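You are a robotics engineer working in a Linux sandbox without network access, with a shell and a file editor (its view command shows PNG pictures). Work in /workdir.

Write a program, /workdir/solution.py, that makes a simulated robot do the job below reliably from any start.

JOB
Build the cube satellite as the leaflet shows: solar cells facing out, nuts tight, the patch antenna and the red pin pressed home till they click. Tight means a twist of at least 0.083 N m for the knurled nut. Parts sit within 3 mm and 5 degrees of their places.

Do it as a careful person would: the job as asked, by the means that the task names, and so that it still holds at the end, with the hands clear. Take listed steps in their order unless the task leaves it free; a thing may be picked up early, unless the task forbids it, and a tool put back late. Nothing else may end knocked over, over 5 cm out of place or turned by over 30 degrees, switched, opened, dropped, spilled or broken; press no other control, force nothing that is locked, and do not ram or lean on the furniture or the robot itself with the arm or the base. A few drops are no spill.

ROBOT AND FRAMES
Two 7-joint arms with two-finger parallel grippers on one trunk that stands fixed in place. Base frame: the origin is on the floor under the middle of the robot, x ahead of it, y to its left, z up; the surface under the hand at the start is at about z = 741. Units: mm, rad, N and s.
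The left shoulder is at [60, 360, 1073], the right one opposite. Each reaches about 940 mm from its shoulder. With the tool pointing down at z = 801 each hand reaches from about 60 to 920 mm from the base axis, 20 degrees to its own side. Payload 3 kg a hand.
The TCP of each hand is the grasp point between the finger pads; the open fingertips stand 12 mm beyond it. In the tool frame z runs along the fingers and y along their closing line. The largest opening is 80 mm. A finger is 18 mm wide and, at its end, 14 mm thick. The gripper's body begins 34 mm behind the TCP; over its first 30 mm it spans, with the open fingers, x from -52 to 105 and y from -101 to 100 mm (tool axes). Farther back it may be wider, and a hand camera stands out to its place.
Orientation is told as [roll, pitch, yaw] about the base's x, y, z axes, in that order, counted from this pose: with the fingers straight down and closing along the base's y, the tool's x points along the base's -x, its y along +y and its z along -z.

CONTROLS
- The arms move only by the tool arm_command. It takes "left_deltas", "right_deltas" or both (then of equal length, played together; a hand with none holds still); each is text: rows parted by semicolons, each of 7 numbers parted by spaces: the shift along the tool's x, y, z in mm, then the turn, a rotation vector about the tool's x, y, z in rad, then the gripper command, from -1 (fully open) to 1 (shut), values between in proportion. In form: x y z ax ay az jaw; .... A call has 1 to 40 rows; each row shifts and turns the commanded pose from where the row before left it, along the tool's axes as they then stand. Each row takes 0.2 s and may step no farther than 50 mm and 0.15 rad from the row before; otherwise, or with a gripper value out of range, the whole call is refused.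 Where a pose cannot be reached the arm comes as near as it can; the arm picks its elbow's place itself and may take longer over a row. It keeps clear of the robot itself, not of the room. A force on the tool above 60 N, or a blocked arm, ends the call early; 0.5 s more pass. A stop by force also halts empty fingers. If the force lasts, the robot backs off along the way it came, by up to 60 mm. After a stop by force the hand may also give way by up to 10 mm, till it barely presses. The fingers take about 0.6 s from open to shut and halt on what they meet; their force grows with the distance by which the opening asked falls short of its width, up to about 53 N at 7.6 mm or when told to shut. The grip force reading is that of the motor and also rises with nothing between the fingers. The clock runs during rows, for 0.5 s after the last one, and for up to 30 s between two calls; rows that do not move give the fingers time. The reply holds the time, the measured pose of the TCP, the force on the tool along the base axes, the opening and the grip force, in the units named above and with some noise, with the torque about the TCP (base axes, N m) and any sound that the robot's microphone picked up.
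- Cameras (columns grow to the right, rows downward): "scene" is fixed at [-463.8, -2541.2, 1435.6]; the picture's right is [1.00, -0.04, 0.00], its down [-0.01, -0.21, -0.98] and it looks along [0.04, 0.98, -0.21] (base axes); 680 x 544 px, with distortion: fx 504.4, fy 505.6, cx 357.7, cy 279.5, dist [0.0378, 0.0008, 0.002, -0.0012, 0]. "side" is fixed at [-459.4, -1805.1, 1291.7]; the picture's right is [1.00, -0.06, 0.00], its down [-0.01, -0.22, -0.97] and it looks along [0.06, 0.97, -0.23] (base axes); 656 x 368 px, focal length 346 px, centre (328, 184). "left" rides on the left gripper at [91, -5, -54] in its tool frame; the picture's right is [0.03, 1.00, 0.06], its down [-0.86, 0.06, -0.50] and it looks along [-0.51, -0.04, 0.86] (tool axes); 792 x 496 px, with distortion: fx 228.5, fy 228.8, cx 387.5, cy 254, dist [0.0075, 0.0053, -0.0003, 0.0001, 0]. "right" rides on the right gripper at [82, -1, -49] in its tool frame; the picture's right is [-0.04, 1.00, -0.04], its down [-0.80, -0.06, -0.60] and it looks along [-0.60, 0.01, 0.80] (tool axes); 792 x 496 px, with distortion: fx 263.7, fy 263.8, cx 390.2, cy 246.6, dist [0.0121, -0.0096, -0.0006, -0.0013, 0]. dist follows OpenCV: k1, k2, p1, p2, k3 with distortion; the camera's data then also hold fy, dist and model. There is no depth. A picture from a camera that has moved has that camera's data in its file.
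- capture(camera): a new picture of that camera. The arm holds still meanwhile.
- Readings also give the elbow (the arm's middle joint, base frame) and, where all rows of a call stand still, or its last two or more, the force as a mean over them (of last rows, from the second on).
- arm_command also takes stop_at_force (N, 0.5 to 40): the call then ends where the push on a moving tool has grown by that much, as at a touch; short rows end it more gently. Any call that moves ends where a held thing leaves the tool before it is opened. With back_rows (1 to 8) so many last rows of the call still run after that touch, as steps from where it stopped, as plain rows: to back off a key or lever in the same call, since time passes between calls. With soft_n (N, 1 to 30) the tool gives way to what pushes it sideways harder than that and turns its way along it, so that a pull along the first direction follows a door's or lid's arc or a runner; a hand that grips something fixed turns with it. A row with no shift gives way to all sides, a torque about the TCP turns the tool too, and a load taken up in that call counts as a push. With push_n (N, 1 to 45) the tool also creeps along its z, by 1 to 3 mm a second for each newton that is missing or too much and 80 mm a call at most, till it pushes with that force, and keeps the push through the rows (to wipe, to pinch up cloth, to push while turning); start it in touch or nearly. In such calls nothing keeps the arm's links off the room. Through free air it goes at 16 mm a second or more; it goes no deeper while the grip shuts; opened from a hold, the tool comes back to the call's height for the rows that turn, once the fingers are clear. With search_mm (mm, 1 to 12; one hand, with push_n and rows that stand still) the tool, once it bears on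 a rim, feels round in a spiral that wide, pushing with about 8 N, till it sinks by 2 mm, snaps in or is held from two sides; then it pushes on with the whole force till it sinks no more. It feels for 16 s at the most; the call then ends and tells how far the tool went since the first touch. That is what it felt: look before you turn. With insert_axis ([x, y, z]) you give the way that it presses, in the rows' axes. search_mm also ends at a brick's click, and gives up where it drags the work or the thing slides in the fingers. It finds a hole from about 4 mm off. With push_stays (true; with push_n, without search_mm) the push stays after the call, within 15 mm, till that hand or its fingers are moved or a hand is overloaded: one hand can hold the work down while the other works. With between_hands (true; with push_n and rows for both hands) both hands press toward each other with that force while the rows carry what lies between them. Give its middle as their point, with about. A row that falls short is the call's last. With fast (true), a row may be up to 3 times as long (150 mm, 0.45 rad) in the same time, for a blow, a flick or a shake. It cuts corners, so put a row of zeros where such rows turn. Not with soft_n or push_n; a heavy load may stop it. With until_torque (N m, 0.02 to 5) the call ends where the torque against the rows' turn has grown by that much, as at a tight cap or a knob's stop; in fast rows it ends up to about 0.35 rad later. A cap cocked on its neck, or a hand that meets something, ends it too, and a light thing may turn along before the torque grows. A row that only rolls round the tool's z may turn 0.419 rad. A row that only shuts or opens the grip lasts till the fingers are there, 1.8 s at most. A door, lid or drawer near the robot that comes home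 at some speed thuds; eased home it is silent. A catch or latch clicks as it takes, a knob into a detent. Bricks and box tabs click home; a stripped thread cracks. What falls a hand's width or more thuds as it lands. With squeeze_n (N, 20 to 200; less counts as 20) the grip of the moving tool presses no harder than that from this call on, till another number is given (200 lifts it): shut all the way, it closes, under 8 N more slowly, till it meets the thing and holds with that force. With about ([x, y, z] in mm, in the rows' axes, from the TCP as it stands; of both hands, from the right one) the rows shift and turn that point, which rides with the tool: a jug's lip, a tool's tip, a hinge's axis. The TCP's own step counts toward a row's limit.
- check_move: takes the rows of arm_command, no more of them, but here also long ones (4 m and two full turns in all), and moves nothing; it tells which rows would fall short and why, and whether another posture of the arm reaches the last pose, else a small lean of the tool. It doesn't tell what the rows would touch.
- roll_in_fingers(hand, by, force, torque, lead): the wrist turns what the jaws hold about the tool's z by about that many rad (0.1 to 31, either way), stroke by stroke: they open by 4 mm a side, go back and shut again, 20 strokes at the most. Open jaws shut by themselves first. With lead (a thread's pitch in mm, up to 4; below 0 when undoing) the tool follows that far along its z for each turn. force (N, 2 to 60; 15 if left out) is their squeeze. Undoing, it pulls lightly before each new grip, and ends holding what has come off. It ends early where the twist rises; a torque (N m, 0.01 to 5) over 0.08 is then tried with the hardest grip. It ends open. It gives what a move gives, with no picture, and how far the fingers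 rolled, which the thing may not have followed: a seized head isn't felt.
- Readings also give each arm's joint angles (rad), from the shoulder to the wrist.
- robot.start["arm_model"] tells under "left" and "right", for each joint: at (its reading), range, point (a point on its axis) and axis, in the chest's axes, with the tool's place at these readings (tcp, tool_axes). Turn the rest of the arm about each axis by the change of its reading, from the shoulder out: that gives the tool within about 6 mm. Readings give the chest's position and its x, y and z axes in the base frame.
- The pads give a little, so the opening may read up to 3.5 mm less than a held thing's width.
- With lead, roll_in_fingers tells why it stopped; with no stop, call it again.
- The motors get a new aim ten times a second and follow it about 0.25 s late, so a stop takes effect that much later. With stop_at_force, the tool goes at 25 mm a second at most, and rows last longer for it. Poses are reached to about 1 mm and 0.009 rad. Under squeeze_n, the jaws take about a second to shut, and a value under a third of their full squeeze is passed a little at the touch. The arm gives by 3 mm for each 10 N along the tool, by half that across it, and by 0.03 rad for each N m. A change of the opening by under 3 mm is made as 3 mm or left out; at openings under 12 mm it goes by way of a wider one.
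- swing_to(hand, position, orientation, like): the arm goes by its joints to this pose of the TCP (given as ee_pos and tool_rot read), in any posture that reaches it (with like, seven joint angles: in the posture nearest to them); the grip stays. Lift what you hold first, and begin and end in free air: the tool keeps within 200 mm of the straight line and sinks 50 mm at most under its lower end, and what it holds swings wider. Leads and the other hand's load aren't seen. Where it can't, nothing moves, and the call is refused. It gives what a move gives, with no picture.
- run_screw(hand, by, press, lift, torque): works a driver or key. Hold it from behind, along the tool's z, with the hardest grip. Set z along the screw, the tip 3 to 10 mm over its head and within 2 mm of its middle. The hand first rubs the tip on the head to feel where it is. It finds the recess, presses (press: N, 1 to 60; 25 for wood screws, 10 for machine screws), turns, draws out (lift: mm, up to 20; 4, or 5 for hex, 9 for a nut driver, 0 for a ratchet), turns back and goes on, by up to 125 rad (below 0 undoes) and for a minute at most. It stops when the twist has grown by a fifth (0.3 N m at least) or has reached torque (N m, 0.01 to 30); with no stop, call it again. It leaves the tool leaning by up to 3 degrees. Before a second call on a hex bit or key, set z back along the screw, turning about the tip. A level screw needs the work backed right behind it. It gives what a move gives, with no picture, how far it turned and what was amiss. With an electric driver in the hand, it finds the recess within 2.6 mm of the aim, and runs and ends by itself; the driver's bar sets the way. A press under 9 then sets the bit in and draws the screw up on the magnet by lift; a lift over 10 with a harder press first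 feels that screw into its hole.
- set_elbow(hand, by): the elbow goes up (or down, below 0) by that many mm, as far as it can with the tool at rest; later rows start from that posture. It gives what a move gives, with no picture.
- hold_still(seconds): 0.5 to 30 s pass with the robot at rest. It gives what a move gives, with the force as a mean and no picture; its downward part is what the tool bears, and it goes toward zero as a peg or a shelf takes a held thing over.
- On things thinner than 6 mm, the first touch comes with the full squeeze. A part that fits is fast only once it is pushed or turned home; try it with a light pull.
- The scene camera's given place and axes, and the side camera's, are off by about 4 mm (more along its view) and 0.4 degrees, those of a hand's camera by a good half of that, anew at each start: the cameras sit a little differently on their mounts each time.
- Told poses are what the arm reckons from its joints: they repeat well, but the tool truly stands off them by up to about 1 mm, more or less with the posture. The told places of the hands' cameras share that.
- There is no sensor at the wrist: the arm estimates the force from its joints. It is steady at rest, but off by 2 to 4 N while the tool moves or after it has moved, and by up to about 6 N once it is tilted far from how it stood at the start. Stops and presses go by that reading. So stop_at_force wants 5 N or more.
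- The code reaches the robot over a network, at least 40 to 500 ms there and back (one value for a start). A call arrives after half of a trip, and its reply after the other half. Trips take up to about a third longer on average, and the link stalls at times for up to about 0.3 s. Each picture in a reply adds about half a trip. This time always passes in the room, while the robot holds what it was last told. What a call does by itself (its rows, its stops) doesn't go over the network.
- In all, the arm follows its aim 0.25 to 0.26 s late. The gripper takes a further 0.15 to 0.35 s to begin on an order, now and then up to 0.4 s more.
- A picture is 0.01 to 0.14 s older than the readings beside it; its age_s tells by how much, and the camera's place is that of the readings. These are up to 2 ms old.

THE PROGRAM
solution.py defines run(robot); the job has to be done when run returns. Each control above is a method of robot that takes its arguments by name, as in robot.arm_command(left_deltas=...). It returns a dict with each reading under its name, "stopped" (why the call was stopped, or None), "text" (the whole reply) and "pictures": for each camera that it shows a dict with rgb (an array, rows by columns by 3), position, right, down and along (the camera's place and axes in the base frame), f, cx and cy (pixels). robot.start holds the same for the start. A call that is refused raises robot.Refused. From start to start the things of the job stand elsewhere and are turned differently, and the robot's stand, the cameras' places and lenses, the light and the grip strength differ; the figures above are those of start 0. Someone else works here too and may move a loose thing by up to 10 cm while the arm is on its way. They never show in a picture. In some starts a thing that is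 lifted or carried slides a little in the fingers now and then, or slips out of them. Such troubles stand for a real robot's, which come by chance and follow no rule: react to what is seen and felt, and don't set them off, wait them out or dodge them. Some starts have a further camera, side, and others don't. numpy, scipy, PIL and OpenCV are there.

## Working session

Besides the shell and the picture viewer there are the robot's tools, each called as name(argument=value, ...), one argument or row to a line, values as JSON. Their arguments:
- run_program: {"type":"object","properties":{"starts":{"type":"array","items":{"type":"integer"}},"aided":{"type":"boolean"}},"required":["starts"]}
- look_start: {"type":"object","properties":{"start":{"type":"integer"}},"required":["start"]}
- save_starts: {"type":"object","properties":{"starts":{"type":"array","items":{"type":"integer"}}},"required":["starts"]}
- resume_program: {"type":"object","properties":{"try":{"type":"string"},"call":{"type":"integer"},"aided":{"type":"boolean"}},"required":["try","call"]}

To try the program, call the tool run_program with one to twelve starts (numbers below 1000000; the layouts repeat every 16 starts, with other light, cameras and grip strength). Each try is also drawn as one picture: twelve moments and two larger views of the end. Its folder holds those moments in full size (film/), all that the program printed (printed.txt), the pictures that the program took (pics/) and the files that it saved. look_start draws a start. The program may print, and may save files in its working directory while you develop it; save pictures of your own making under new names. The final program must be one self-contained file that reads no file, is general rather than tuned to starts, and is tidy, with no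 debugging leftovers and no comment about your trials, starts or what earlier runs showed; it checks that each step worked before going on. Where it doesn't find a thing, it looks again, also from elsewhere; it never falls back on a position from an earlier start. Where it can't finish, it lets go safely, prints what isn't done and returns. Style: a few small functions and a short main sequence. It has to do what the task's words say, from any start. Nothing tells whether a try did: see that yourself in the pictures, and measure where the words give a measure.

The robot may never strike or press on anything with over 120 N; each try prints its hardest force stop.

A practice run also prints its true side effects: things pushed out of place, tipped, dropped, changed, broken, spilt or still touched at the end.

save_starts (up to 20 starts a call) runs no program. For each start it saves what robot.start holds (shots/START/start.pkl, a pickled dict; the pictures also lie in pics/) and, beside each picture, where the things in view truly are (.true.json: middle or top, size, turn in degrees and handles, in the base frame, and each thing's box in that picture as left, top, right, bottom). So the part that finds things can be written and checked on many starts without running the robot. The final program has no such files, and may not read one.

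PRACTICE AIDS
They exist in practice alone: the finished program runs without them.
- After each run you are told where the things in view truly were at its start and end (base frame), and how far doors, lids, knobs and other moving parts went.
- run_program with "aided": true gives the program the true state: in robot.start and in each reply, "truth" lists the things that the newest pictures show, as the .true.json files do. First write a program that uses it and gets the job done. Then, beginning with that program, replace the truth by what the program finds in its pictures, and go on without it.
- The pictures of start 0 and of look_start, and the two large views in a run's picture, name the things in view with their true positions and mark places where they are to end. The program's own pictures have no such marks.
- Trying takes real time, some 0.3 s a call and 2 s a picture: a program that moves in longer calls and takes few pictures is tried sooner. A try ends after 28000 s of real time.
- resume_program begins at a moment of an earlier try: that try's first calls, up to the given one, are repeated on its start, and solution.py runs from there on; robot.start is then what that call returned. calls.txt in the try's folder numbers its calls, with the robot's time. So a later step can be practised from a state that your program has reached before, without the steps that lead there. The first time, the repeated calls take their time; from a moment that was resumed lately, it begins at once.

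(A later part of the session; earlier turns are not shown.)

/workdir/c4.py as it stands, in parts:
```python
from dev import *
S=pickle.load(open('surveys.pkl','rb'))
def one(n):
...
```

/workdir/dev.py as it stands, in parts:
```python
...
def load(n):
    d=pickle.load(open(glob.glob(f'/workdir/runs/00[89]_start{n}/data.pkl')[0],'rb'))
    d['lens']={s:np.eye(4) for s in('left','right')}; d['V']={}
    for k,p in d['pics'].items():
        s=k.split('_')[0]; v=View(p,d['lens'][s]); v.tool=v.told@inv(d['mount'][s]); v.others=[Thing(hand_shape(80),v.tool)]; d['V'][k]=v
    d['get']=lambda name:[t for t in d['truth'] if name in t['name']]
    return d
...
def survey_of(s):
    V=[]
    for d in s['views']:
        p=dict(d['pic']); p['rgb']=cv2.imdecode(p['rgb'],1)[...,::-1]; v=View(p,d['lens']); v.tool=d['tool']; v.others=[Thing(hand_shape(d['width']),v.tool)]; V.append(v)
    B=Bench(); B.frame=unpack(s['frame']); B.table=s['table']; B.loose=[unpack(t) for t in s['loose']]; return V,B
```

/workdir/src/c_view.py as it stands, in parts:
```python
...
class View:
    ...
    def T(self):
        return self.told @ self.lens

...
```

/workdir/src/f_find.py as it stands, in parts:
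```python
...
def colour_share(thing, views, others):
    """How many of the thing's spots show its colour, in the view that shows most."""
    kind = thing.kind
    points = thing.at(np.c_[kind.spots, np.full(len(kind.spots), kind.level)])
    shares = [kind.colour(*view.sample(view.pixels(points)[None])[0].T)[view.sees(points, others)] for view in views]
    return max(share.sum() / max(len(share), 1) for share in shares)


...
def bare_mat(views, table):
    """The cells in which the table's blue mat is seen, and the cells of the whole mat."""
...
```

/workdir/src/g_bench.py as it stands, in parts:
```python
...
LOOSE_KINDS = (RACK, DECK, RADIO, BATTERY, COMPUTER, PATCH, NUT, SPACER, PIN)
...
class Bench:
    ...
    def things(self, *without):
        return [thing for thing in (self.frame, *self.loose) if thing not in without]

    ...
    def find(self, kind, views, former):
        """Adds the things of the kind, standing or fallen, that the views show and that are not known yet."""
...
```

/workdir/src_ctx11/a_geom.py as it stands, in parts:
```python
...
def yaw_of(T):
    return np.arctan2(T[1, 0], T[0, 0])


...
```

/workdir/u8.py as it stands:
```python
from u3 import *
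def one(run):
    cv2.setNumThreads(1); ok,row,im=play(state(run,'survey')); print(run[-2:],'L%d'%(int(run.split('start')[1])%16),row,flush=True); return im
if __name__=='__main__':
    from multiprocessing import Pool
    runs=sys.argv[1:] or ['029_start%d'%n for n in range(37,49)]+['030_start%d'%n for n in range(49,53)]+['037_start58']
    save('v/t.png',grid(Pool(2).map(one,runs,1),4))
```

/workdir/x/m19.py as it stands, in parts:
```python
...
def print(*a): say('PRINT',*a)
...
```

```bash
cd /workdir && cat src/i_job.py
```

```text
# ---------------------------------------------------------------- the job

STROKE, NIP = 1.4, 0.25
FUNNEL = 3.5  # depth of the mouth of the pin's socket; below it the pin wants a firm push


class Builder:
    def __init__(self, robot):
        self.robot, self.bench, self.grip, self.seat, self.done = robot, Bench(), None, None, 0
        self.arms = [Arm(robot, side) for side in ("left", "right")]

    def park(self, arm):
        home = shift(420, 480 * arm.sign, 1080) @ DOWN
        if arm.aim[2, 3] < 950:
            arm.move(arm.within_reach(shift(z=1000 - arm.aim[2, 3]) @ arm.aim))
        if norm((arm.aim - home)[:3, 3]) > 5:
            arm.move(home)
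        if norm((arm.T - home)[:3, 3]) > 20 or arm.twisted:
            arm.swing(home)

    def travel(self, arm, goal):
        """Up, over everything on the table and down to the goal, with the other arm out of the way."""
        self.park(self.arms[arm is self.arms[0]])
        if arm.twisted and not arm.load:
            self.park(arm)
        points = np.vstack([hand_skin(80)] + ([arm.load.at(arm.load.shape.corners)] if arm.load else []))
        hang = max(-(points @ T[2, :3]).min() for T in (arm.aim, goal))
        height = self.bench.table + 160 + hang
        tops = [arm.within_reach(shift(z=height - T[2, 3]) @ T) for T in (arm.aim, goal) if T[2, 3] < height]
        arm.move(*tops, goal)
        if norm((arm.T - goal)[:3, 3]) > 8:
            arm.settle(goal)

    def overview(self, arm, aside=0.0):
        views = []
        for y, distance in (350, 340), (70, 360):
            self.travel(arm, arm.within_reach(arm.facing(np.array([725, y * arm.sign + aside, 741]), distance, lean=0.33)))
            views.append(arm.look())
        return views

    def look_at(self, point, yaw):
        """A close view by the nearer arm."""
        arm = min(self.arms, key=lambda one: norm(one.shoulder - point))
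        T = arm.within_reach(arm.facing(point, 150, yaw))
        self.travel(arm, shift(z=max(15 - self.bench.room_under(arm.skin(T, arm.opening), self.bench.things()), 0)) @ T)
        return arm.look()

    def circle(self, arm):
        """Views of the frame from several sides."""
        views, middle = [], self.bench.frame.at(60 * Z)
        ahead = np.arctan2(*(middle - arm.shoulder)[1::-1])
        for yaw, lean, distance in (0, 0.45, 240), (-1.2, 0, 230), (0, 0, 230), (1.2, 0, 230), (0, -0.35, 290):
            T = arm.facing(middle, distance, ahead + yaw, lean)
            self.travel(arm, arm.within_reach(shift(z=max(self.bench.table + 180 - T[2, 3], 0)) @ T))
            views.append(arm.look())
        return views

    def find_frame(self):
        """Looks over the table till the frame is found; returns the views."""
        views = [[arm.view_of(self.robot.start)] for arm in self.arms]
        for aside in 0, 70, -70:
            for arm, own in zip(self.arms, views):
                own += self.overview(arm, aside)
            if any(self.bench.find_frame(own) for own in views):
                return sum(views, [])
        raise Failure("the frame is not to be seen")

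    def calibrate(self):
        """Corrects the cameras' places, the table's height and the kit's scale on views of the frame."""
        bench, rounds = self.bench, []
        for arm in self.arms[::-1]:
            around = self.circle(arm)
            rounds.append((around, fit(bench.frame, around, (5, 5, 8, 1e-4, 1e-4, 0.05, 0.02), FAR + 3 * NEAR,
                                       lens_spread=(2.5, 0.005))))
        bench.table, scale = np.mean([(frame.T[2, 3], frame.scale) for _, frame in rounds], 0)
        for around, frame in rounds:
            frame.T[2, 3], frame.scale = bench.table, scale
            bench.frame = fit(frame, around, (2, 2, 1e-3, 1e-4, 1e-4, 0.02, 1e-5), 2 * NEAR, lens_spread=(2.5, 0.005))

    def check_kit(self):
        for kind in LOOSE_KINDS:
            if self.bench.missing(kind):
                raise Trouble(f"a {kind.name} is not to be seen")

    def survey(self):
        views = self.find_frame()
        self.calibrate()
        self.bench.find_loose(views)
        with suppress(Failure):
            self.persist(self.check_kit)
        self.bench.map_trays()
        self.bench.rack_home = self.bench.rack.T

    def look_around(self, aside):
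        """Finds everything anew that is not in a hand."""
        bench = self.bench
        views = [view for arm in self.arms for view in self.overview(arm, aside)]
        bench.find_frame_again(views)
        bench.find_loose(views, [self.grip.part for arm in self.arms if arm.load])

    def persist(self, action, *arguments):
        """Tries the action a few times, with a look around from somewhere else after each trouble."""
        for aside in 0, 40, -60, 140, -160, 10, 90, -20:
            try:
                if aside:
                    self.look_around(aside)
                return action(*arguments)
            except Trouble as trouble:
                print("Trouble:", trouble)
        raise Failure("the troubles do not end")

    def follow(self, thing, view, least=SEEN):
        """Updates the thing's pose from a new view."""
        others = self.bench.things(thing)
        spread = STANDING if thing.kind is FRAME else (*FLAT[:2], thing.shape.radius / 40, *FLAT[3:])
        best = best_of(fit(thing, [view], spread, rounds, others) for rounds in (NEAR, FAR))
        if thing.kind in (FRAME, RACK, PATCH) and best.support < 0.55:
            turned = [replace(thing, T=thing.T @ spin(turn)) for turn in np.radians(range(-20, 21, 5))]
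            best = best_of([best, *(fit(one, [view], FLAT, WIDE, others) for one in turned)])
        if best.support < least:
            thing.support = 0
            raise Trouble(f"the {thing.kind.name} is not where it was expected")
        thing.T = best.T

    def take(self, grip):
        arm, part = grip.arm, grip.part
        arm.opening = min(grip.width + 30, 80)
        self.bench.missed.append(part.T @ grip.tool)
        self.travel(arm, shift(z=45) @ part.T @ grip.tool)
        if part.kind not in (PANEL, LYING_NUT):
            self.follow(part, arm.look(), GLIMPSED if part.kind is PIN else SEEN)
        arm.opening = grip.opening
        arm.settle(shift(z=25) @ part.T @ grip.tool)
        if arm.touch(-25 * Z, 10) > 1.5:
            raise Trouble(f"the fingers met something at the {part.kind.name}")
        held = inv(arm.T) @ part.T
        held[1, 3] -= (held @ grip.tool)[1, 3]
        least = max(min(grip.width, *(part.scale * width for *_, width in part.kind.grips)) - 4, 0.2)
        if not least < arm.grip(0, squeeze_n=200) < grip.width + 2:
            self.let_go(grip)
            raise Trouble(f"the {part.kind.name} is not in the fingers")
        self.bench.missed.pop()
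        self.grip, arm.load, arm.clicked = grip, replace(part, T=held), False

    def let_go(self, grip):
        arm = grip.arm
        arm.load = None
        arm.grip(grip.opening)
        arm.move(shift(z=50) @ arm.aim)
        arm.grip(80)

    def put_back(self):
        """Lays the load down where it was taken."""
        grip = self.grip
        self.travel(grip.arm, shift(z=30) @ grip.part.T @ grip.tool)
        grip.arm.touch(-30 * Z, 10)
        self.let_go(grip)

    def relocate(self, grip):
        """Slides the thing, or carries it low over the table, to the grip's goal."""
        if not grip:
            raise Trouble("the rack cannot be slid as planned")
        arm, part = grip.arm, grip.part
        self.take(grip)
        lift = 0 if must_slide(self.bench, part) else 12 + part.shape.radius / 3 - max(clearance(self.bench, grip), -140)
        with suppress(Trouble):
            arm.move(*(shift(z=lift) @ T @ inv(arm.load.T) for T in between(part.T, grip.goal, 13)), stride=20)
        if arm.load and lift:
            arm.touch((grip.goal - arm.aim @ arm.load.T)[2, 3] * Z, 25 if part.kind is FRAME else 10)
        part.T = grip.goal
        self.let_go(grip)
        self.follow(part, arm.look())

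    def arrange(self):
        """Brings the frame and the panels within reach."""
        for grip in rearranging(self.bench, self.arms, *best_arrangement(self.bench, self.arms)):
            self.relocate(grip)

    def put_rack_back(self):
        for grip in tidying(self.bench, self.arms):
            self.relocate(grip)

    def next_panel(self):
        """Looks at the foremost panel in the rack from its front, and notes how it stands and faces in its slot."""
        bench, rack, draft = self.bench, self.bench.rack, self.bench.draft()
        draft.single_out_panel()
        if not grip_for(replace(draft, slack=1), self.arms, WALLS[0]):
            self.arrange()
        view = self.look_at(rack.at(SLOTS[bench.built_in(PANEL)][:3, 3] + 80 * Z), yaw_of(rack.T) + ACROSS)
        self.follow(rack, view)
        bench.single_out_panel()
        panel = panel_in_slot(bench.loose.pop(), view, bench.things())
        if panel.support < SEEN:
            raise Trouble("the solar panel is not in its slot")
        bench.loose.append(panel)

    def study(self, nut):
        """Sees from two sides how a nut has fallen: on an end, on its side, or dipping onto its shank."""
        place = nut.T[:3, 3]
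        views = [self.look_at(place, yaw) for yaw in (-0.8, 0.8)]
        seen = best_of(fit(Thing(kind.shape, pose(place), nut.scale, kind), [view])
                       for kind, view in product((NUT, UPTURNED_NUT), views))
        if seen.support < 0.5:
            views += [view.unshaded() for view in views]
            seen = best_of(fit(Thing(LYING_NUT.shape, pose(place, 2 * yaw * Z) @ spin(dip, Y), nut.scale, LYING_NUT), views)
                           for yaw, dip in product(ROUND, (0, -0.38)))
        nut.kind, nut.shape, nut.T = seen.kind, seen.shape, seen.T

    def watch(self, arm):
        """A view of the arm's load from the side, by the other hand's camera, whose place is set right on the frame."""
        other, frame, hand = self.arms[arm is self.arms[0]], self.bench.frame, Thing(hand_shape(arm.width), arm.T)
        ahead = np.arctan2(*(frame.T[:3, 3] - other.shoulder)[1::-1])

        def merit(T):
            eye = hand.local((T @ other.mount)[:3, 3])
            hidden = hand.shape.hides(arm.load.at(arm.load.shape.edges[:, :3]), eye).mean()
            gap = norm(other.skin(T, 80)[::9] - arm.skin(arm.T, 0)[::9, None]).min()
            return (1.2 - hidden) * abs(unit(eye)[1]) * min(gap / 60 - 0.7, 1) - other.strain(T)

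        other.move(max((other.facing(frame.at(140 * Z), 345, ahead - other.sign * turn, -0.7)
                        for turn in (-0.1, 0.3, 0.7, 1.1, 1.5)), key=merit))
        view = other.look()
        self.park(other)
        view.lens = view.lens.copy()
        view.others.append(hand)
        fit(frame, [view], np.full(7, 1e-6), lens_spread=(2, 0.004))
        return view

    def inspect(self, arm, doubtful):
        """Sees where the frame is and how the load sits in the fingers, in which it may slide; tells if that is clear."""
        view, load = arm.look(), arm.load
        tool, axes = view.tool, view.tool[:3, :3]
        turns = [-0.07 * Y, 0 * Y, 0.07 * Y]
        turns += [side * 4.2 / load.shape.radius * Z for side in (-1, 1) if load.kind in (SPACER, DECK)]

        def best_slid(views):
            return best_of(fit(replace(load, T=shift(z=-sunk) @ tool @ pose(turn=turn) @ load.T), views,
                               (1, 0.7, 3, 0.02, 0.04, 0.02, 1e-5), FAR[1:], axes=axes)
                           for sunk, turn in product((0, 3, 6, 9), turns))

        def firm(views):
            return fit(replace(load, T=tool @ load.T), views, (1, 1, 0.3, 0.005, 0.005, 0.02, 1e-5), FAR[1:], axes=axes)

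        seen = firm([view])
        view.others.append(seen)
        self.follow(self.bench.frame, view, GLIMPSED)
        view.others.pop()
        if doubtful or seen.support < 0.55 or best_slid([view]).support > seen.support + 0.08:
            views = [view, self.watch(arm)]
            seen, slid = firm(views), best_slid(views)
            if slid.support > seen.support + (0.04 if load.shape.radius > 25 else 0.15):
                seen = slid
        load.T = inv(tool) @ seen.T
        return seen.support > SEEN

    def lead_in(self, step):
        """Brings the load onto its rods or into its slot, as far as the hand has room; returns the way that is left."""
        grip, arm, bench, entry = self.grip, self.grip.arm, self.bench, self.bench.scale * step.entry

        def tool_at(lift):
            return shift(z=lift) @ bench.place_of(self.seat) @ inv(arm.load.T)

        self.travel(arm, tool_at(entry + 20))
        across = unit(arm.T[:3, 1] * [1, 1, 0])
        along = 1.4 * np.cross(across, Z)
        for attempt, aside in enumerate([0 * Z, 0 * Z, along, -along, across, -across]):
            clear = self.inspect(arm, attempt == 1 or (attempt == 0 and step.kind is PANEL))
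            if not clear and (step in STACK or step.kind is DECK):
                break
            arm.settle(shift(*aside) @ tool_at(entry + 8))
            lowest = max(3 - bench.room_under(arm.skin(tool_at(0), grip.opening), bench.things(grip.part)), -1)
            left = lowest + arm.touch((lowest - entry - 8) * Z, 12, 1 if step.kind is PIN else 45)
            if step.kind is PIN and left < entry - FUNNEL:
                arm.touch(-25 * Z, 28, 2)
                left = (arm.T - tool_at(0))[2, 3]
            if left < entry - step.bite or arm.clicked:
                return left
            arm.move(tool_at(entry + 20))
        if step.kind is not PANEL:
            self.put_back()
        raise Trouble(f"the {step.kind.name} does not go in")

    def arm_at_seat(self):
        """The arm at work if it reaches the seat with its tool upright, else the nearer one."""
        place = self.bench.place_of(self.seat)[:2, 3]
        return min(self.arms, key=lambda arm: max(norm(place - arm.shoulder[:2]), 770) - (arm is self.grip.arm))

    def upright(self, arm, point, yaws):
        """The tool with its fingertips at a point of the frame, in the yaw that leaves the last joint most play."""
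        poses = [shift(z=12) @ self.bench.place_of(pose(point, yaw * Z)) @ DOWN for yaw in yaws]
        return min(poses, key=lambda T: abs(arm.wrist(T)[1]))

    @contextmanager
    def at_nut(self, arm, rod):
        """Has the fingers on the nut, where a stroke begins. Strokes may move the frame, so it is looked at first."""
        yaws = np.arctan2(rod[1], rod[0]) + np.array([0, np.pi])
        above_nut = self.upright(arm, rod + 50 * Z, yaws) @ spin(-STROKE / 2)
        arm.opening = 21
        self.travel(arm, above_nut)
        self.follow(self.bench.frame, arm.look())
        start = self.upright(arm, rod + 10.7 * Z, yaws) @ spin(-STROKE / 2)
        arm.settle(shift(z=16) @ start)
        try:
            if arm.touch(-16 * Z, 10) > 1.5 or arm.grip(0, squeeze_n=20) < 10:
                raise Trouble("the nut is not on its rod")
            yield start
        finally:
            arm.grip(21)
            arm.move(shift(z=39) @ arm.aim)

    def screw_on(self, batches):
        """Turns the nut down in strokes short enough to keep the fingers off the deck's disc, and nips it up.

        A nut that is down may take the frame along, so the frame is watched during the later strokes.
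        """
        arm = self.arm_at_seat()
        stroke = [0, *4 * [spin(STROKE / 4)], 21, *4 * [spin(-STROKE / 4)]]
        for batch in batches:
            with self.at_nut(arm, self.seat[:3, 3]) as start:
                if batch < 4:
                    arm.send(4 * stroke, squeeze_n=20)
                    continue
                if all(arm.feels_tight(start, min(5 * batch, 45)) for _ in range(2)):
                    arm.send([0, shift(z=6), REST, *5 * [spin(NIP / 5)], REST, shift(z=-6), REST], squeeze_n=200)
                    return arm.track(start @ spin(NIP))
                for _ in range(4):
                    arm.send(stroke, squeeze_n=20)
                    if fit(self.bench.frame, [arm.look()], STANDING, NEAR).support < SEEN:
                        break
        raise Failure("the nut does not get tight")

    def press(self, part, forces=()):
        """Presses on the part with shut fingers; tells whether it clicks under these forces or, without any, is down.

        The arm gives way outwards under a push, so the push is aimed a little inwards.
        """
        arm = self.arm_at_seat()
        corners = apply(self.seat, part.shape.corners)
        T = self.upright(arm, [*corners.mean(0)[:2], corners[:, 2].max()], ACROSS * np.arange(0.5, 4))
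        T = shift(z=max(6 - self.bench.room_under(arm.skin(T, 0), [self.bench.frame]), 0)) @ T
        arm.opening, arm.clicked = 0, False
        self.travel(arm, shift(z=60) @ T)
        arm.settle(shift(z=60) @ T)
        left = arm.touch(-65 * Z, 8) - 5
        for force in forces:
            if not arm.clicked:
                arm.touch(30 * (0.16 * unit(arm.shoulder - T[:3, 3]) - Z), force)
                arm.settle(shift(z=arm.T[2, 3] - T[2, 3] + 3) @ T)
        arm.move(shift(z=60) @ T)
        arm.grip(80)
        return arm.clicked if forces else left < 3

    def looks_seated(self, arm, part):
        view, place = arm.look(), self.bench.place_of(self.seat)
        seen = fit(replace(part, T=place), [view], (1, 1, 3, 0.01, 0.01, 0.02, 1e-5), others=[self.bench.frame])
        return seen.support > SEEN and norm((seen.T - place)[:3, 3]) < 4

    def fetch(self, step):
        """Takes a part for the step, and notes the seat that it is to have."""
        bench = self.bench
        if step.kind is PANEL:
            self.next_panel()
        for nut in bench.all_of(NUT):
            if step.kind is NUT and (nut.kind in FALLEN or nut.support < 0.6):
                self.study(nut)
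        for grip in readying(bench, self.arms, step):
            self.relocate(grip)
        grip = grip_for(bench, self.arms, step)
        if not grip:
            raise Trouble(f"there is no way to take the {step.kind.name}")
        self.seat = bench.seat_at(grip.goal)
        self.take(grip)

    def put_in(self, step):
        if not any(arm.load for arm in self.arms):
            self.fetch(step)
        left = self.lead_in(step)
        self.let_go(self.grip)
        return left

    def mount(self, step):
        left = self.persist(self.put_in, step)
        arm, part = self.grip.arm, self.grip.part
        if step.kind in (PIN, PATCH):
            if not (arm.clicked or self.press(part, (15, 28, 40, 40))):
                raise Failure(f"the {step.kind.name} does not click")
        elif left > 3 and step.kind is not NUT and not (step in STACK and self.looks_seated(arm, part)):
            if not self.press(part):
                raise Failure(f"the {step.kind.name} is stuck on its way down")
        self.bench.build_in(part, self.seat)
        if step.kind is NUT:
            self.persist(self.screw_on, iter(range(16)))
        self.done += 1

    def finish(self):
        """Lays down what is still held, takes the hands clear and tells what is not done."""
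        for arm in sorted(self.arms, key=lambda one: not one.load):
            with suppress(Trouble, self.robot.Refused):
                if arm.load:
                    self.put_back()
            with suppress(Trouble, self.robot.Refused):
                self.park(arm)
        for step in STEPS[self.done:]:
            print("Not done:", step.kind.name)
        if rack_is_away(self.bench):
            print("Not done: putting the rack back")


def run(robot):
    builder = Builder(robot)
    try:
        builder.survey()
        builder.persist(builder.arrange)
        for step in STEPS:
            builder.mount(step)
            with suppress(Failure):
                builder.persist(builder.put_rack_back)
    except (Trouble, Failure, robot.Refused) as reason:
        print("Stopped:", reason)
    builder.finish()
```

```bash
ps aux | grep python | head; tail -5 /tmp/bash_jobs.1000/b3365d3fb161/stdout; cat /tmp/bash_jobs.1000/b3365d3fb161/stderr; free -m
```

```text
agent    14756  0.0  0.0   4320  2668 ?        S    03:35   0:00 grep python
from multiprocessing import Pool
R=Pool(2).map(one,sorted(S),1)
for r in R:
    if r[1] or r[4]: print(r[0],r[1],r[4])
print('own',np.sort([r[2] for r in R])[:6],'cross',np.sort([r[3] for r in R])[[0,20,38,-10,-3,-2,-1]])
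               total        used        free      shared  buff/cache   available
Mem:            3984         684        3273          13         269        3300
Swap:              0           0           0
```

```bash
tail -12 /tmp/bash_jobs.1000/b3365d3fb161/stdout; cat /tmp/bash_jobs.1000/b3365d3fb161/stderr
```

```text
        C=replace(B,loose=[*B.loose[:2],replace(t,kind=PANEL)]); C.find(t.kind,V,[])
        if C.all_of(t.kind): wrong.append((t.kind.name,round(float(C.loose[-1].support),2),round(float(colour_share(C.loose[-1],V,[])),2)))
    cross=max(colour_share(replace(t,kind=k),V,B.things(t)) for t in B.loose[2:] for k in LOOSE_KINDS[2:5] if k is not t.kind)
    return n,out,min(own),cross,wrong
from multiprocessing import Pool
R=Pool(2).map(one,sorted(S),1)
for r in R:
    if r[1] or r[4]: print(r[0],r[1],r[4])
print('own',np.sort([r[2] for r in R])[:6],'cross',np.sort([r[3] for r in R])[[0,20,38,-10,-3,-2,-1]])
76 [] [('computer board', 0.52, 0.42)]
83 ['DIFF radio board'] []
own [0.598 0.619 0.664 0.673 0.696 0.698] cross [0.095 0.201 0.25  0.371 0.438 0.516 0.709]

real	21m18.508s
user	41m42.871s
sys	0m26.002s
```

```bash
cd /workdir && export OMP_NUM_THREADS=1 && time python3 u8.py $(ls runs | grep "^043") 029_start39 029_start40 029_start41 029_start42 029_start45 044_start115 2>&1 | tail -40
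```

```text
00 L4 5s [617. 725.] >fra l3 >rac r14 | <rac r8 >red r2 re:r13 6s
02 L6 7s [712. 722.] >fra l3 >red r11 >fra l3 | ba:l5 co:l10 >red r2 re:l13 11s
01 L5 16s [657. 730.] >red r2 >rac l19 >fra l3 | <rac r4 >red l2 re:l13 17s
07 L11 6s [689. 729.] >rac r12 >fra l3 | ENDS sp:r5 <rac r4 >red l4 re:l13 >pat r2 7s
92 L12 18s [583. 736.] >spa r1 >fra l3 >rac r14 | <rac r5 re:r12 >pat r2 19s
08 L12 25s [583. 736.] >spa r1 >fra l3 >rac r13 | <rac r5 re:r12 >pat r2 26s
94 L14 5s [732. 702.] >red r2 >rac r12 >fra l16 | <rac r4 >red r2 re:r13 6s
95 L15 37s [694. 724.] >red l2 >fra r3 >rac r12 >fra l3 | ENDS sp:l9 <rac r5 >red l4 re:l13 >pat l2 39s
97 L1 30s [682. 650.] >fra r3 >rac r12 >fra r3 | ba:l11 <rac l9 >red l2 re:l13 32s
96 L0 72s [677. 655.] >spa r4 >fra l4 >rac r12 >fra l3 | ba:l13 ENDS sp:r6 <rac r7 >red r3 re:r13 pa:r12 73s
98 L2 8s [707. 727.] >rac r12 >fra l6 | ba:l14 co:l4 <rac r4 >red l2 re:l13 9s
99 L3 8s [649. 742.] >fra l3 >rac l12 >fra l3 | <rac r4 >red r2 re:r13 10s
39 L7 19s [686. 696.] >fra l3 >rac l14 >fra l3 | <rac r10 >red r4 re:r13 20s
40 L8 12s [690. 710.] >red l2 >rac r12 >fra l4 | ENDS sp:r4 <rac r6 >red l4 re:r13 14s
42 L10 5s [662. 724.] >rac r12 >fra l3 | <rac r4 >rac r4 >red r11 re:r12 <<rac r4 7s
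41 L9 27s [723. 692.] >fra r3 >rac r12 >fra l3 | <rac r5 >red l15 re:l13 29s
45 L13 25s [695. 705.] >fra r3 >red l11 >rac r12 >fra r3 | ENDS sp:r4 <rac r5 >red l5 re:r12 27s
15 L3 7s [649. 742.] >fra l3 >rac l12 >fra l3 | <rac r4 >red r2 re:r13 10s
real	3m3.331s
user	5m50.255s
sys	0m9.198s
```

```bash
cd /workdir && export OMP_NUM_THREADS=1 && cat > c5.py <<'E'
from dev import *
import sys
S=pickle.load(open('surveys.pkl','rb'))
for n in map(int,sys.argv[1:]):
    V,B=survey_of(S[n]); old=B.loose; B.loose=[]; B.bare,B.mat=bare_mat(V,B.table)
    for k in LOOSE_KINDS[:5]: B.find(k,V,[])
    for t in B.loose[2:]:
        o=[o for o in old if o.kind is t.kind]
        print(n,t.kind.name,t.T[:3,3].round(1),round(np.degrees(yaw_of(t.T)),1),round(t.support,2),[(x.T[:3,3].round(1),round(np.degrees(yaw_of(x.T)),1),round(x.support,2)) for x in o],
          [round(colour_share(replace(t,kind=k),V,B.things(t)),2) for k in LOOSE_KINDS[2:5]])
E
python3 c5.py 83 76 111; ls runs | grep -E "start(83|76)$"
```

```text
83 radio board [ 645.2 -400.   750.9] -41.5 0.78 [(array([ 645.1, -400.3,  750.9]), np.float64(-128.9), np.float64(0.46))] [np.float32(1.0), np.float32(0.05), np.float32(0.0)]
83 battery board [ 787.  -414.9  750.9] -172.5 0.72 [(array([ 787. , -414.9,  750.9]), np.float64(-172.4), np.float64(0.72))] [np.float32(0.01), np.float32(0.92), np.float32(0.1)]
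83 computer board [ 788.6 -287.   750.9] 129.8 0.78 [(array([ 788.6, -287.1,  750.9]), np.float64(129.8), np.float64(0.77))] [np.float32(0.1), np.float32(0.11), np.float32(0.84)]
76 radio board [602.6 321.6 740.4] 112.0 0.61 [(array([602.8, 321.7, 740.4]), np.float64(113.0), np.float64(0.61))] [np.float32(1.0), np.float32(0.05), np.float32(0.03)]
76 battery board [748.8 293.5 740.3] -90.8 0.59 [(array([748.8, 293.5, 740.3]), np.float64(-90.7), np.float64(0.59))] [np.float32(0.0), np.float32(0.83), np.float32(0.41)]
76 computer board [624.9 451.1 740.3] -59.7 0.49 [(array([624.9, 451.1, 740.3]), np.float64(-59.7), np.float64(0.49))] [np.float32(0.0), np.float32(0.0), np.float32(1.0)]
111 radio board [ 708.7 -467.1  748.8] -15.9 0.62 [(array([ 708. , -467.2,  748.6]), np.float64(-15.6), np.float64(0.69))] [np.float32(0.78), np.float32(0.07), np.float32(0.03)]
111 battery board [ 845.  -326.9  748.7] 171.8 0.64 [(array([ 844.8, -327.7,  748.7]), np.float64(171.7), np.float64(0.68))] [np.float32(0.02), np.float32(0.79), np.float32(0.41)]
111 computer board [ 817.9 -500.4  748.8] -96.3 0.64 [(array([ 817.1, -500.8,  748.7]), np.float64(-96.4), np.float64(0.66))] [np.float32(0.0), np.float32(0.02), np.float32(0.97)]
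039_start76
040_start83
```

```bash
cd /workdir && cat x/m19.py; cat tr.sh sm.sh; ./tr.sh 044_start105 25 2>&1 | cut -c1-220 | head -90
```

```text
Builder.screw_on=lambda b,n: None
_print=print
def print(*a): say('PRINT',*a)
def rough(b,k):
    B=b.bench
    for w in (30.6,34.2,35.4)[k%3:][:2]:
        part=B.all_of(PATCH)[0]
        if not grip_for(B,b.arms,TOP[-1]): return
        g=next((g for g in roomy_grips(B,b.arms,part,[part.T]) if abs(g.width/part.scale-w)<.3 and (norm(g.tool[:2,3])>4)==(k%2==0)),None)
        if not g: continue
        say('ROUGH',w,g.tool[:3,3],g.tool[:3,2]); truth('patch')
        try: b.relocate(g)
        except Trouble as t: say('ROUGH trouble',t); b.look_around(10)
        truth('patch'); say('ROUGH end')
def main(b):
    B=b.bench; cam=b.robot.start['pictures']['left']['position']
    try:
        b.survey(); say('table',B.table,'size',B.scale*130,[a.lens[:3,3] for a in b.arms],[(t.kind.name[:4],int(100*t.support)) for t in B.loose]); keep(b,'survey')
        b.persist(b.arrange); keep(b,'arranged')
        if ROUGH: rough(b,int(cam[0]*10))
        for i,step in enumerate(STEPS):
            b.mount(step); truth(step.kind.name[-3:],'frame'); keep(b,'step%d'%i)
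            if i==17 and rack_is_away(B) and not grip_to(B,b.arms,B.rack,B.rack_home): print('rack left'); continue
            with suppress(Failure): b.persist(b.put_rack_back)
        print('done'); _print('done')
    except (Trouble,Failure) as e: print('STOPPED',e); _print('STOPPED',e)
    b.finish()
ROUGH=False
#!/bin/bash
# tr.sh run before [maxcount] : context before each trouble
grep -m ${3:-3} -B $2 "^PRINT" runs/$1*/log.txt | grep -v "^#[0-9]* view" | sed -e "s/ arm_//; s/{'stop_at_force': \([0-9]*\)}/sf\1/; s/ Tz [-0-9.]*//; s/stopped in row/row/" | tr -s ' ' | cut -c1-${4:-190}
#!/bin/bash
# sm.sh runprefix : one-line summary per try
for d in runs/$1*; do echo "$(basename $d): $(grep -E "^PRINT|STATE|Trouble|Error|Refused" $d/log.txt | grep -v "raise " | awk '/STATE/{s=$3; t=$NF; next} {sub(/PRINT (Looking again, as )?/,""); sub(/<run_path>./,""); printf "[%s] %s; ", s, $0} END{print "real",t}' | sed "s,Trouble: the ,,g; s, is not where it was expected, moved,g" | cut -c1-520)"; done
 fit 1031 study knurled nut [75] sup 0.30 at [ 767.31 -347.93 740.68] 0.4 moved [1.95 1.49 0.01] [-0. 0. 0.38]
#328 r [ 792.5 -296.9 806.6] F [ 0.3 -2. -0.2] w 79.9 0.1 q0.9,0.1 
#330 r [ 799.6 -293.6 806.6] F [-0.3 -0.8 0. ] w 79.9 0.1 q1.0,0.4 
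 fit 1032 study knurled nut [76] sup 0.87 at [ 794.39 -292.03 740.63] -0.1 moved [-0.05 0.05 -0.04] [ 0. -0. -0.06]
 fit 1033 study knurled nut [77] sup 0.72 at [ 794.14 -294.1 740.68] 0.1 moved [-0.3 -2.02 0.01] [ 0. -0. 0.08]
 fit 1034 study knurled nut [76] sup 0.50 at [ 798.77 -295.61 740.7 ] -0.1 moved [ 4.34 -3.54 0.03] [ 0. 0. -0.09]
 fit 1035 study knurled nut [77] sup 0.35 at [ 796.53 -290.74 740.68] -0.2 moved [2.1 1.33 0.01] [-0. 0. -0.16]
#332 r [ 770.3 -402.9 806.1] F [ 1.6 -1.3 -1. ] w 79.9 0.1 q0.8,0.1 
#334 r [ 778.6 -399.6 806.7] F [-0.5 -2. 0.5] w 79.9 0.0 q0.9,0.4 
 fit 1036 study knurled nut [78] sup 0.87 at [ 772.81 -398.32 740.66] -0.0 moved [-0.13 -0.03 -0.04] [-0. -0. -0.01]
 fit 1037 study knurled nut [79] sup 0.71 at [ 772.71 -400.02 740.69] 0.1 moved [-0.23 -1.73 -0.01] [ 0. -0. 0.1]
 fit 1038 study knurled nut [78] sup 0.47 at [ 777.21 -401.93 740.72] -0.3 moved [ 4.27 -3.63 0.03] [ 0. 0. -0.31]
 fit 1039 study knurled nut [79] sup 0.26 at [ 774.82 -397.15 740.7 ] 0.5 moved [1.88 1.15 0. ] [-0. -0. 0.46]
#336 r [ 765.6 -348.7 808.5] F [ 1.5 -0.8 1.4] w 45.9 0.0 q0.9,0.6 
 fit 1040 follow knurled nut [80] sup 0.53 at [ 766.67 -351.2 740.63] -0.1 moved [ 1.32 -1.68 -0.01] [ 0. 0. -0.03]
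 fit 1041 follow knurled nut [80] sup 0.69 at [ 767.05 -351.94 740.64] -0.0 moved [ 1.7 -2.41 0. ] [ 0. 0. -0.]
#338 r [ 767.3 -351.9 788.7] F [ 0. -1.9 0.7] w 24.1 0.0 q1.0,0.5 
#339 r sf10 [ 767.3 -352.4 763.2] F [ 0.8 -3.1 0.7] w 24.1 0.0 q1.0,0.5 
#340 r {'squeeze_n': 200} [ 767.3 -352.4 763.3] F [ 0.8 -3. 0.9] w 14.4 43.0 q1.0,0.5 
#341 r [ 684.2 -127.3 919.9] F [ 1. -2.3 0.6] w 0.0 33.3 q0.6,0.4 heard: thud | row 19 (right hand): the held thing left the tool; the commanded pose is now the measured one
PRINT Trouble: a thing slipped from the fingers
--
#429 r [618.7 -38.3 873.3] F [-1.2 -1.8 1.8] w 23.7 0.1 q0.8,0.9 
#430 r [618.7 -37.8 922.6] F [-0.3 -0.9 0.2] w 23.7 0.1 q0.6,0.9 
#431 r [618.7 -37.8 922.5] F [-0.2 -1. 0. ] w 79.9 0.1 q0.6,0.9 
 true satellite frame [668.0, -30.0, 799.0] -138.0 0 [735.0, 862.0]
 true knurled nut [672.0, 14.0, 861.0] -166.0 0 [853.0, 869.0]
 true knurled nut [626.0, -32.0, 861.0] 142.0 0 [853.0, 869.0]
 true knurled nut [666.0, -76.0, 861.0] -169.0 0 [853.0, 869.0]
=== STATE step15 call 431 t 1025.5 1033.5 real 1357
#432 r [ 619.2 -38.1 1000.4] F [ 0.3 -1.7 1.4] w 79.9 0.0 q0.3,0.9 
#433 r [ 419.6 -479.4 1080.1] F [ 0.9 -0.7 -0.9] w 79.9 0.1 q-0.6,0.4 
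#434 l [807.5 14. 797.2] F [ 0.5 -1.4 1. ] w 56.6 0.1 q1.2,-0.0 
 fit 1228 follow red pin [106] sup 0.56 at [813.33 5.09 736.59] -56.7 moved [ 0.98 0.34 -0.06] [-0. 0. 0.77]
 fit 1229 follow red pin [106] sup 0.58 at [813.37 5.06 736.62] -56.6 moved [ 1.02 0.36 -0.04] [-0. 0. 0.85]
#436 l [808.3 13.1 778.1] F [ 0.8 -2.5 -2.6] w 34.8 0.1 q1.3,0.0 
#437 l sf10 [808.3 13.1 753.5] F [ 0.7 -4.4 0.8] w 34.8 0.1 q1.3,0.0 
#438 l {'squeeze_n': 200} [808.5 12.9 753.8] F [ 1.5 -3.2 2.6] w 12.6 42.5 q1.3,0.0 
#439 l [722.5 79. 772.4] F [ 0.6 -1.9 -3.5] w 12.6 42.5 q1.3,-0.0 
#440 l sf10 [721.8 78.6 753.5] F [ 0.6 -1.3 -2. ] w 12.6 43.4 q1.3,0.0 
#441 l [721.7 78.6 753.6] F [ 0.6 -1.5 -2.3] w 34.8 0.0 q1.3,0.0 
#442 l [722.4 78.7 804.3] F [ 0. -2. -3.4] w 34.8 0.1 q1.2,0.0 
#443 l [722.2 78.8 804. ] F [-0.1 -1.9 -3.9] w 79.9 0.0 q1.2,0.0 
 fit 1230 follow red pin [107] sup 0.20 at [720.32 70.06 736.8 ] -101.5 moved [-0.13 0.3 0.01] [-0. -0. 0.95]
 fit 1231 follow red pin [107] sup 0.12 at [721.26 69.21 736.8 ] -101.7 moved [0.5 1.4 0.01] [-0. 0. 0.72]
PRINT Trouble: the red pin is not where it was expected
--
#535 l [ 711.5 191.8 1005.2] F [ 0.1 -2.1 1.4] w 79.5 0.1 q0.5,-0.3 
#537 l [ 418.9 479.8 1080. ] F [ 0.6 -1.8 0.1] w 79.5 0.0 q-0.6,-0.4 
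 fit 1354 watch frame [129] sup 0.64 at [668.07 -29.8 736.5 ] -137.8 moved [-0. 0. 0.] [-0. -0. -0.]
 fit 1355 firm patch antenna [128, 129] sup 0.44 at [668.78 -28.91 885.65] -137.7 moved [-0.02 0.11 0.04] [-0.02 -0.01 0.09]
 fit 1356 best_slid patch antenna [128, 129] sup 0.44 at [669.4 -29.59 885.12] -137.8 moved [-0.02 -0.08 -0.83] [-3.27 -0.14 0.06]
 fit 1357 best_slid patch antenna [128, 129] sup 0.43 at [668.62 -28.76 885.82] -137.7 moved [-0. -0.11 0.22] [-0.42 -0.17 0.08]
 fit 1358 best_slid patch antenna [128, 129] sup 0.50 at [668.19 -28.3 886.44] -137.8 moved [0.01 0.25 1.14] [ 0.68 -0.02 -0.03]
 fit 1359 best_slid patch antenna [128, 129] sup 0.43 at [669.58 -29.81 885.06] -137.7 moved [-0.01 0.42 2.08] [-3.29 -0.22 0.13]
 fit 1360 best_slid patch antenna [128, 129] sup 0.44 at [668.66 -28.83 885.74] -137.7 moved [ 0.01 -0.02 3.14] [-0.18 -0.12 0.05]
 fit 1361 best_slid patch antenna [128, 129] sup 0.42 at [667.98 -28.08 885.18] -137.8 moved [ 0.01 -0.16 2.85] [-0.4 -0.05 0.01]
 fit 1362 best_slid patch antenna [128, 129] sup 0.12 at [669.85 -29.93 879.39] -137.8 moved [-0.12 0.49 -0.61] [-0.22 -0.1 -0.02]
 fit 1363 best_slid patch antenna [128, 129] sup 0.31 at [668.53 -28.62 872.99] -137.7 moved [ 0. -0.3 -6.61] [-2.72 -0.03 0.05]
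 fit 1364 best_slid patch antenna [128, 129] sup 0.31 at [667.96 -27.84 873.68] -137.8 moved [-0.1 0.21 -5.64] [-0.71 -0.1 -0.01]
 fit 1365 best_slid patch antenna [128, 129] sup 0.22 at [669.93 -29.75 874.2 ] -138.0 moved [-0.3 0.25 -2.78] [-0.25 -0.19 -0.17]
 fit 1366 best_slid patch antenna [128, 129] sup 0.26 at [668.63 -28.64 872.76] -137.9 moved [-0.08 -0.21 -3.84] [-1.99 0.01 -0.06]
 fit 1367 best_slid patch antenna [128, 129] sup 0.31 at [668.08 -28. 873.54] -137.8 moved [-0.1 0.22 -2.78] [-0.69 -0.09 -0.02]
#538 r [664.5 -27.6 889.1] F [ 0.1 -2.6 -0.1] w 24.1 42.7 q0.6,-0.0 
#539 r sf12 [665.8 -26.6 882.9] F [ 1.6 -1.7 -1. ] w 24.1 43.2 q0.6,-0.0 row 2 (right hand): FORCE
#540 r [666.8 -25.6 900.7] F [ 1. -1.9 -0.3] w 24.1 43.0 q0.6,-0.0 
#541 r [ 705.5 -370.2 784.8] F [ 1.2 -1.4 2.1] w 24.1 42.9 q0.8,0.4 
#542 r sf10 [ 705.4 -370.3 755.6] F [ 0.2 -0.6 1.8] w 24.1 43.5 q0.8,0.4 
#543 r [ 705.4 -370.4 755.6] F [ 0.2 -0.7 2.2] w 32.2 0.0 q0.8,0.4 
#544 r [ 705.3 -370.1 805.2] F [ 1.6 -0.9 0.9] w 32.2 0.0 q0.7,0.4 
#545 r [ 705.3 -370.1 805. ] F [ 1.8 -0.8 0.8] w 79.9 0.1 q0.7,0.4 
PRINT Trouble: the patch antenna does not go in
```

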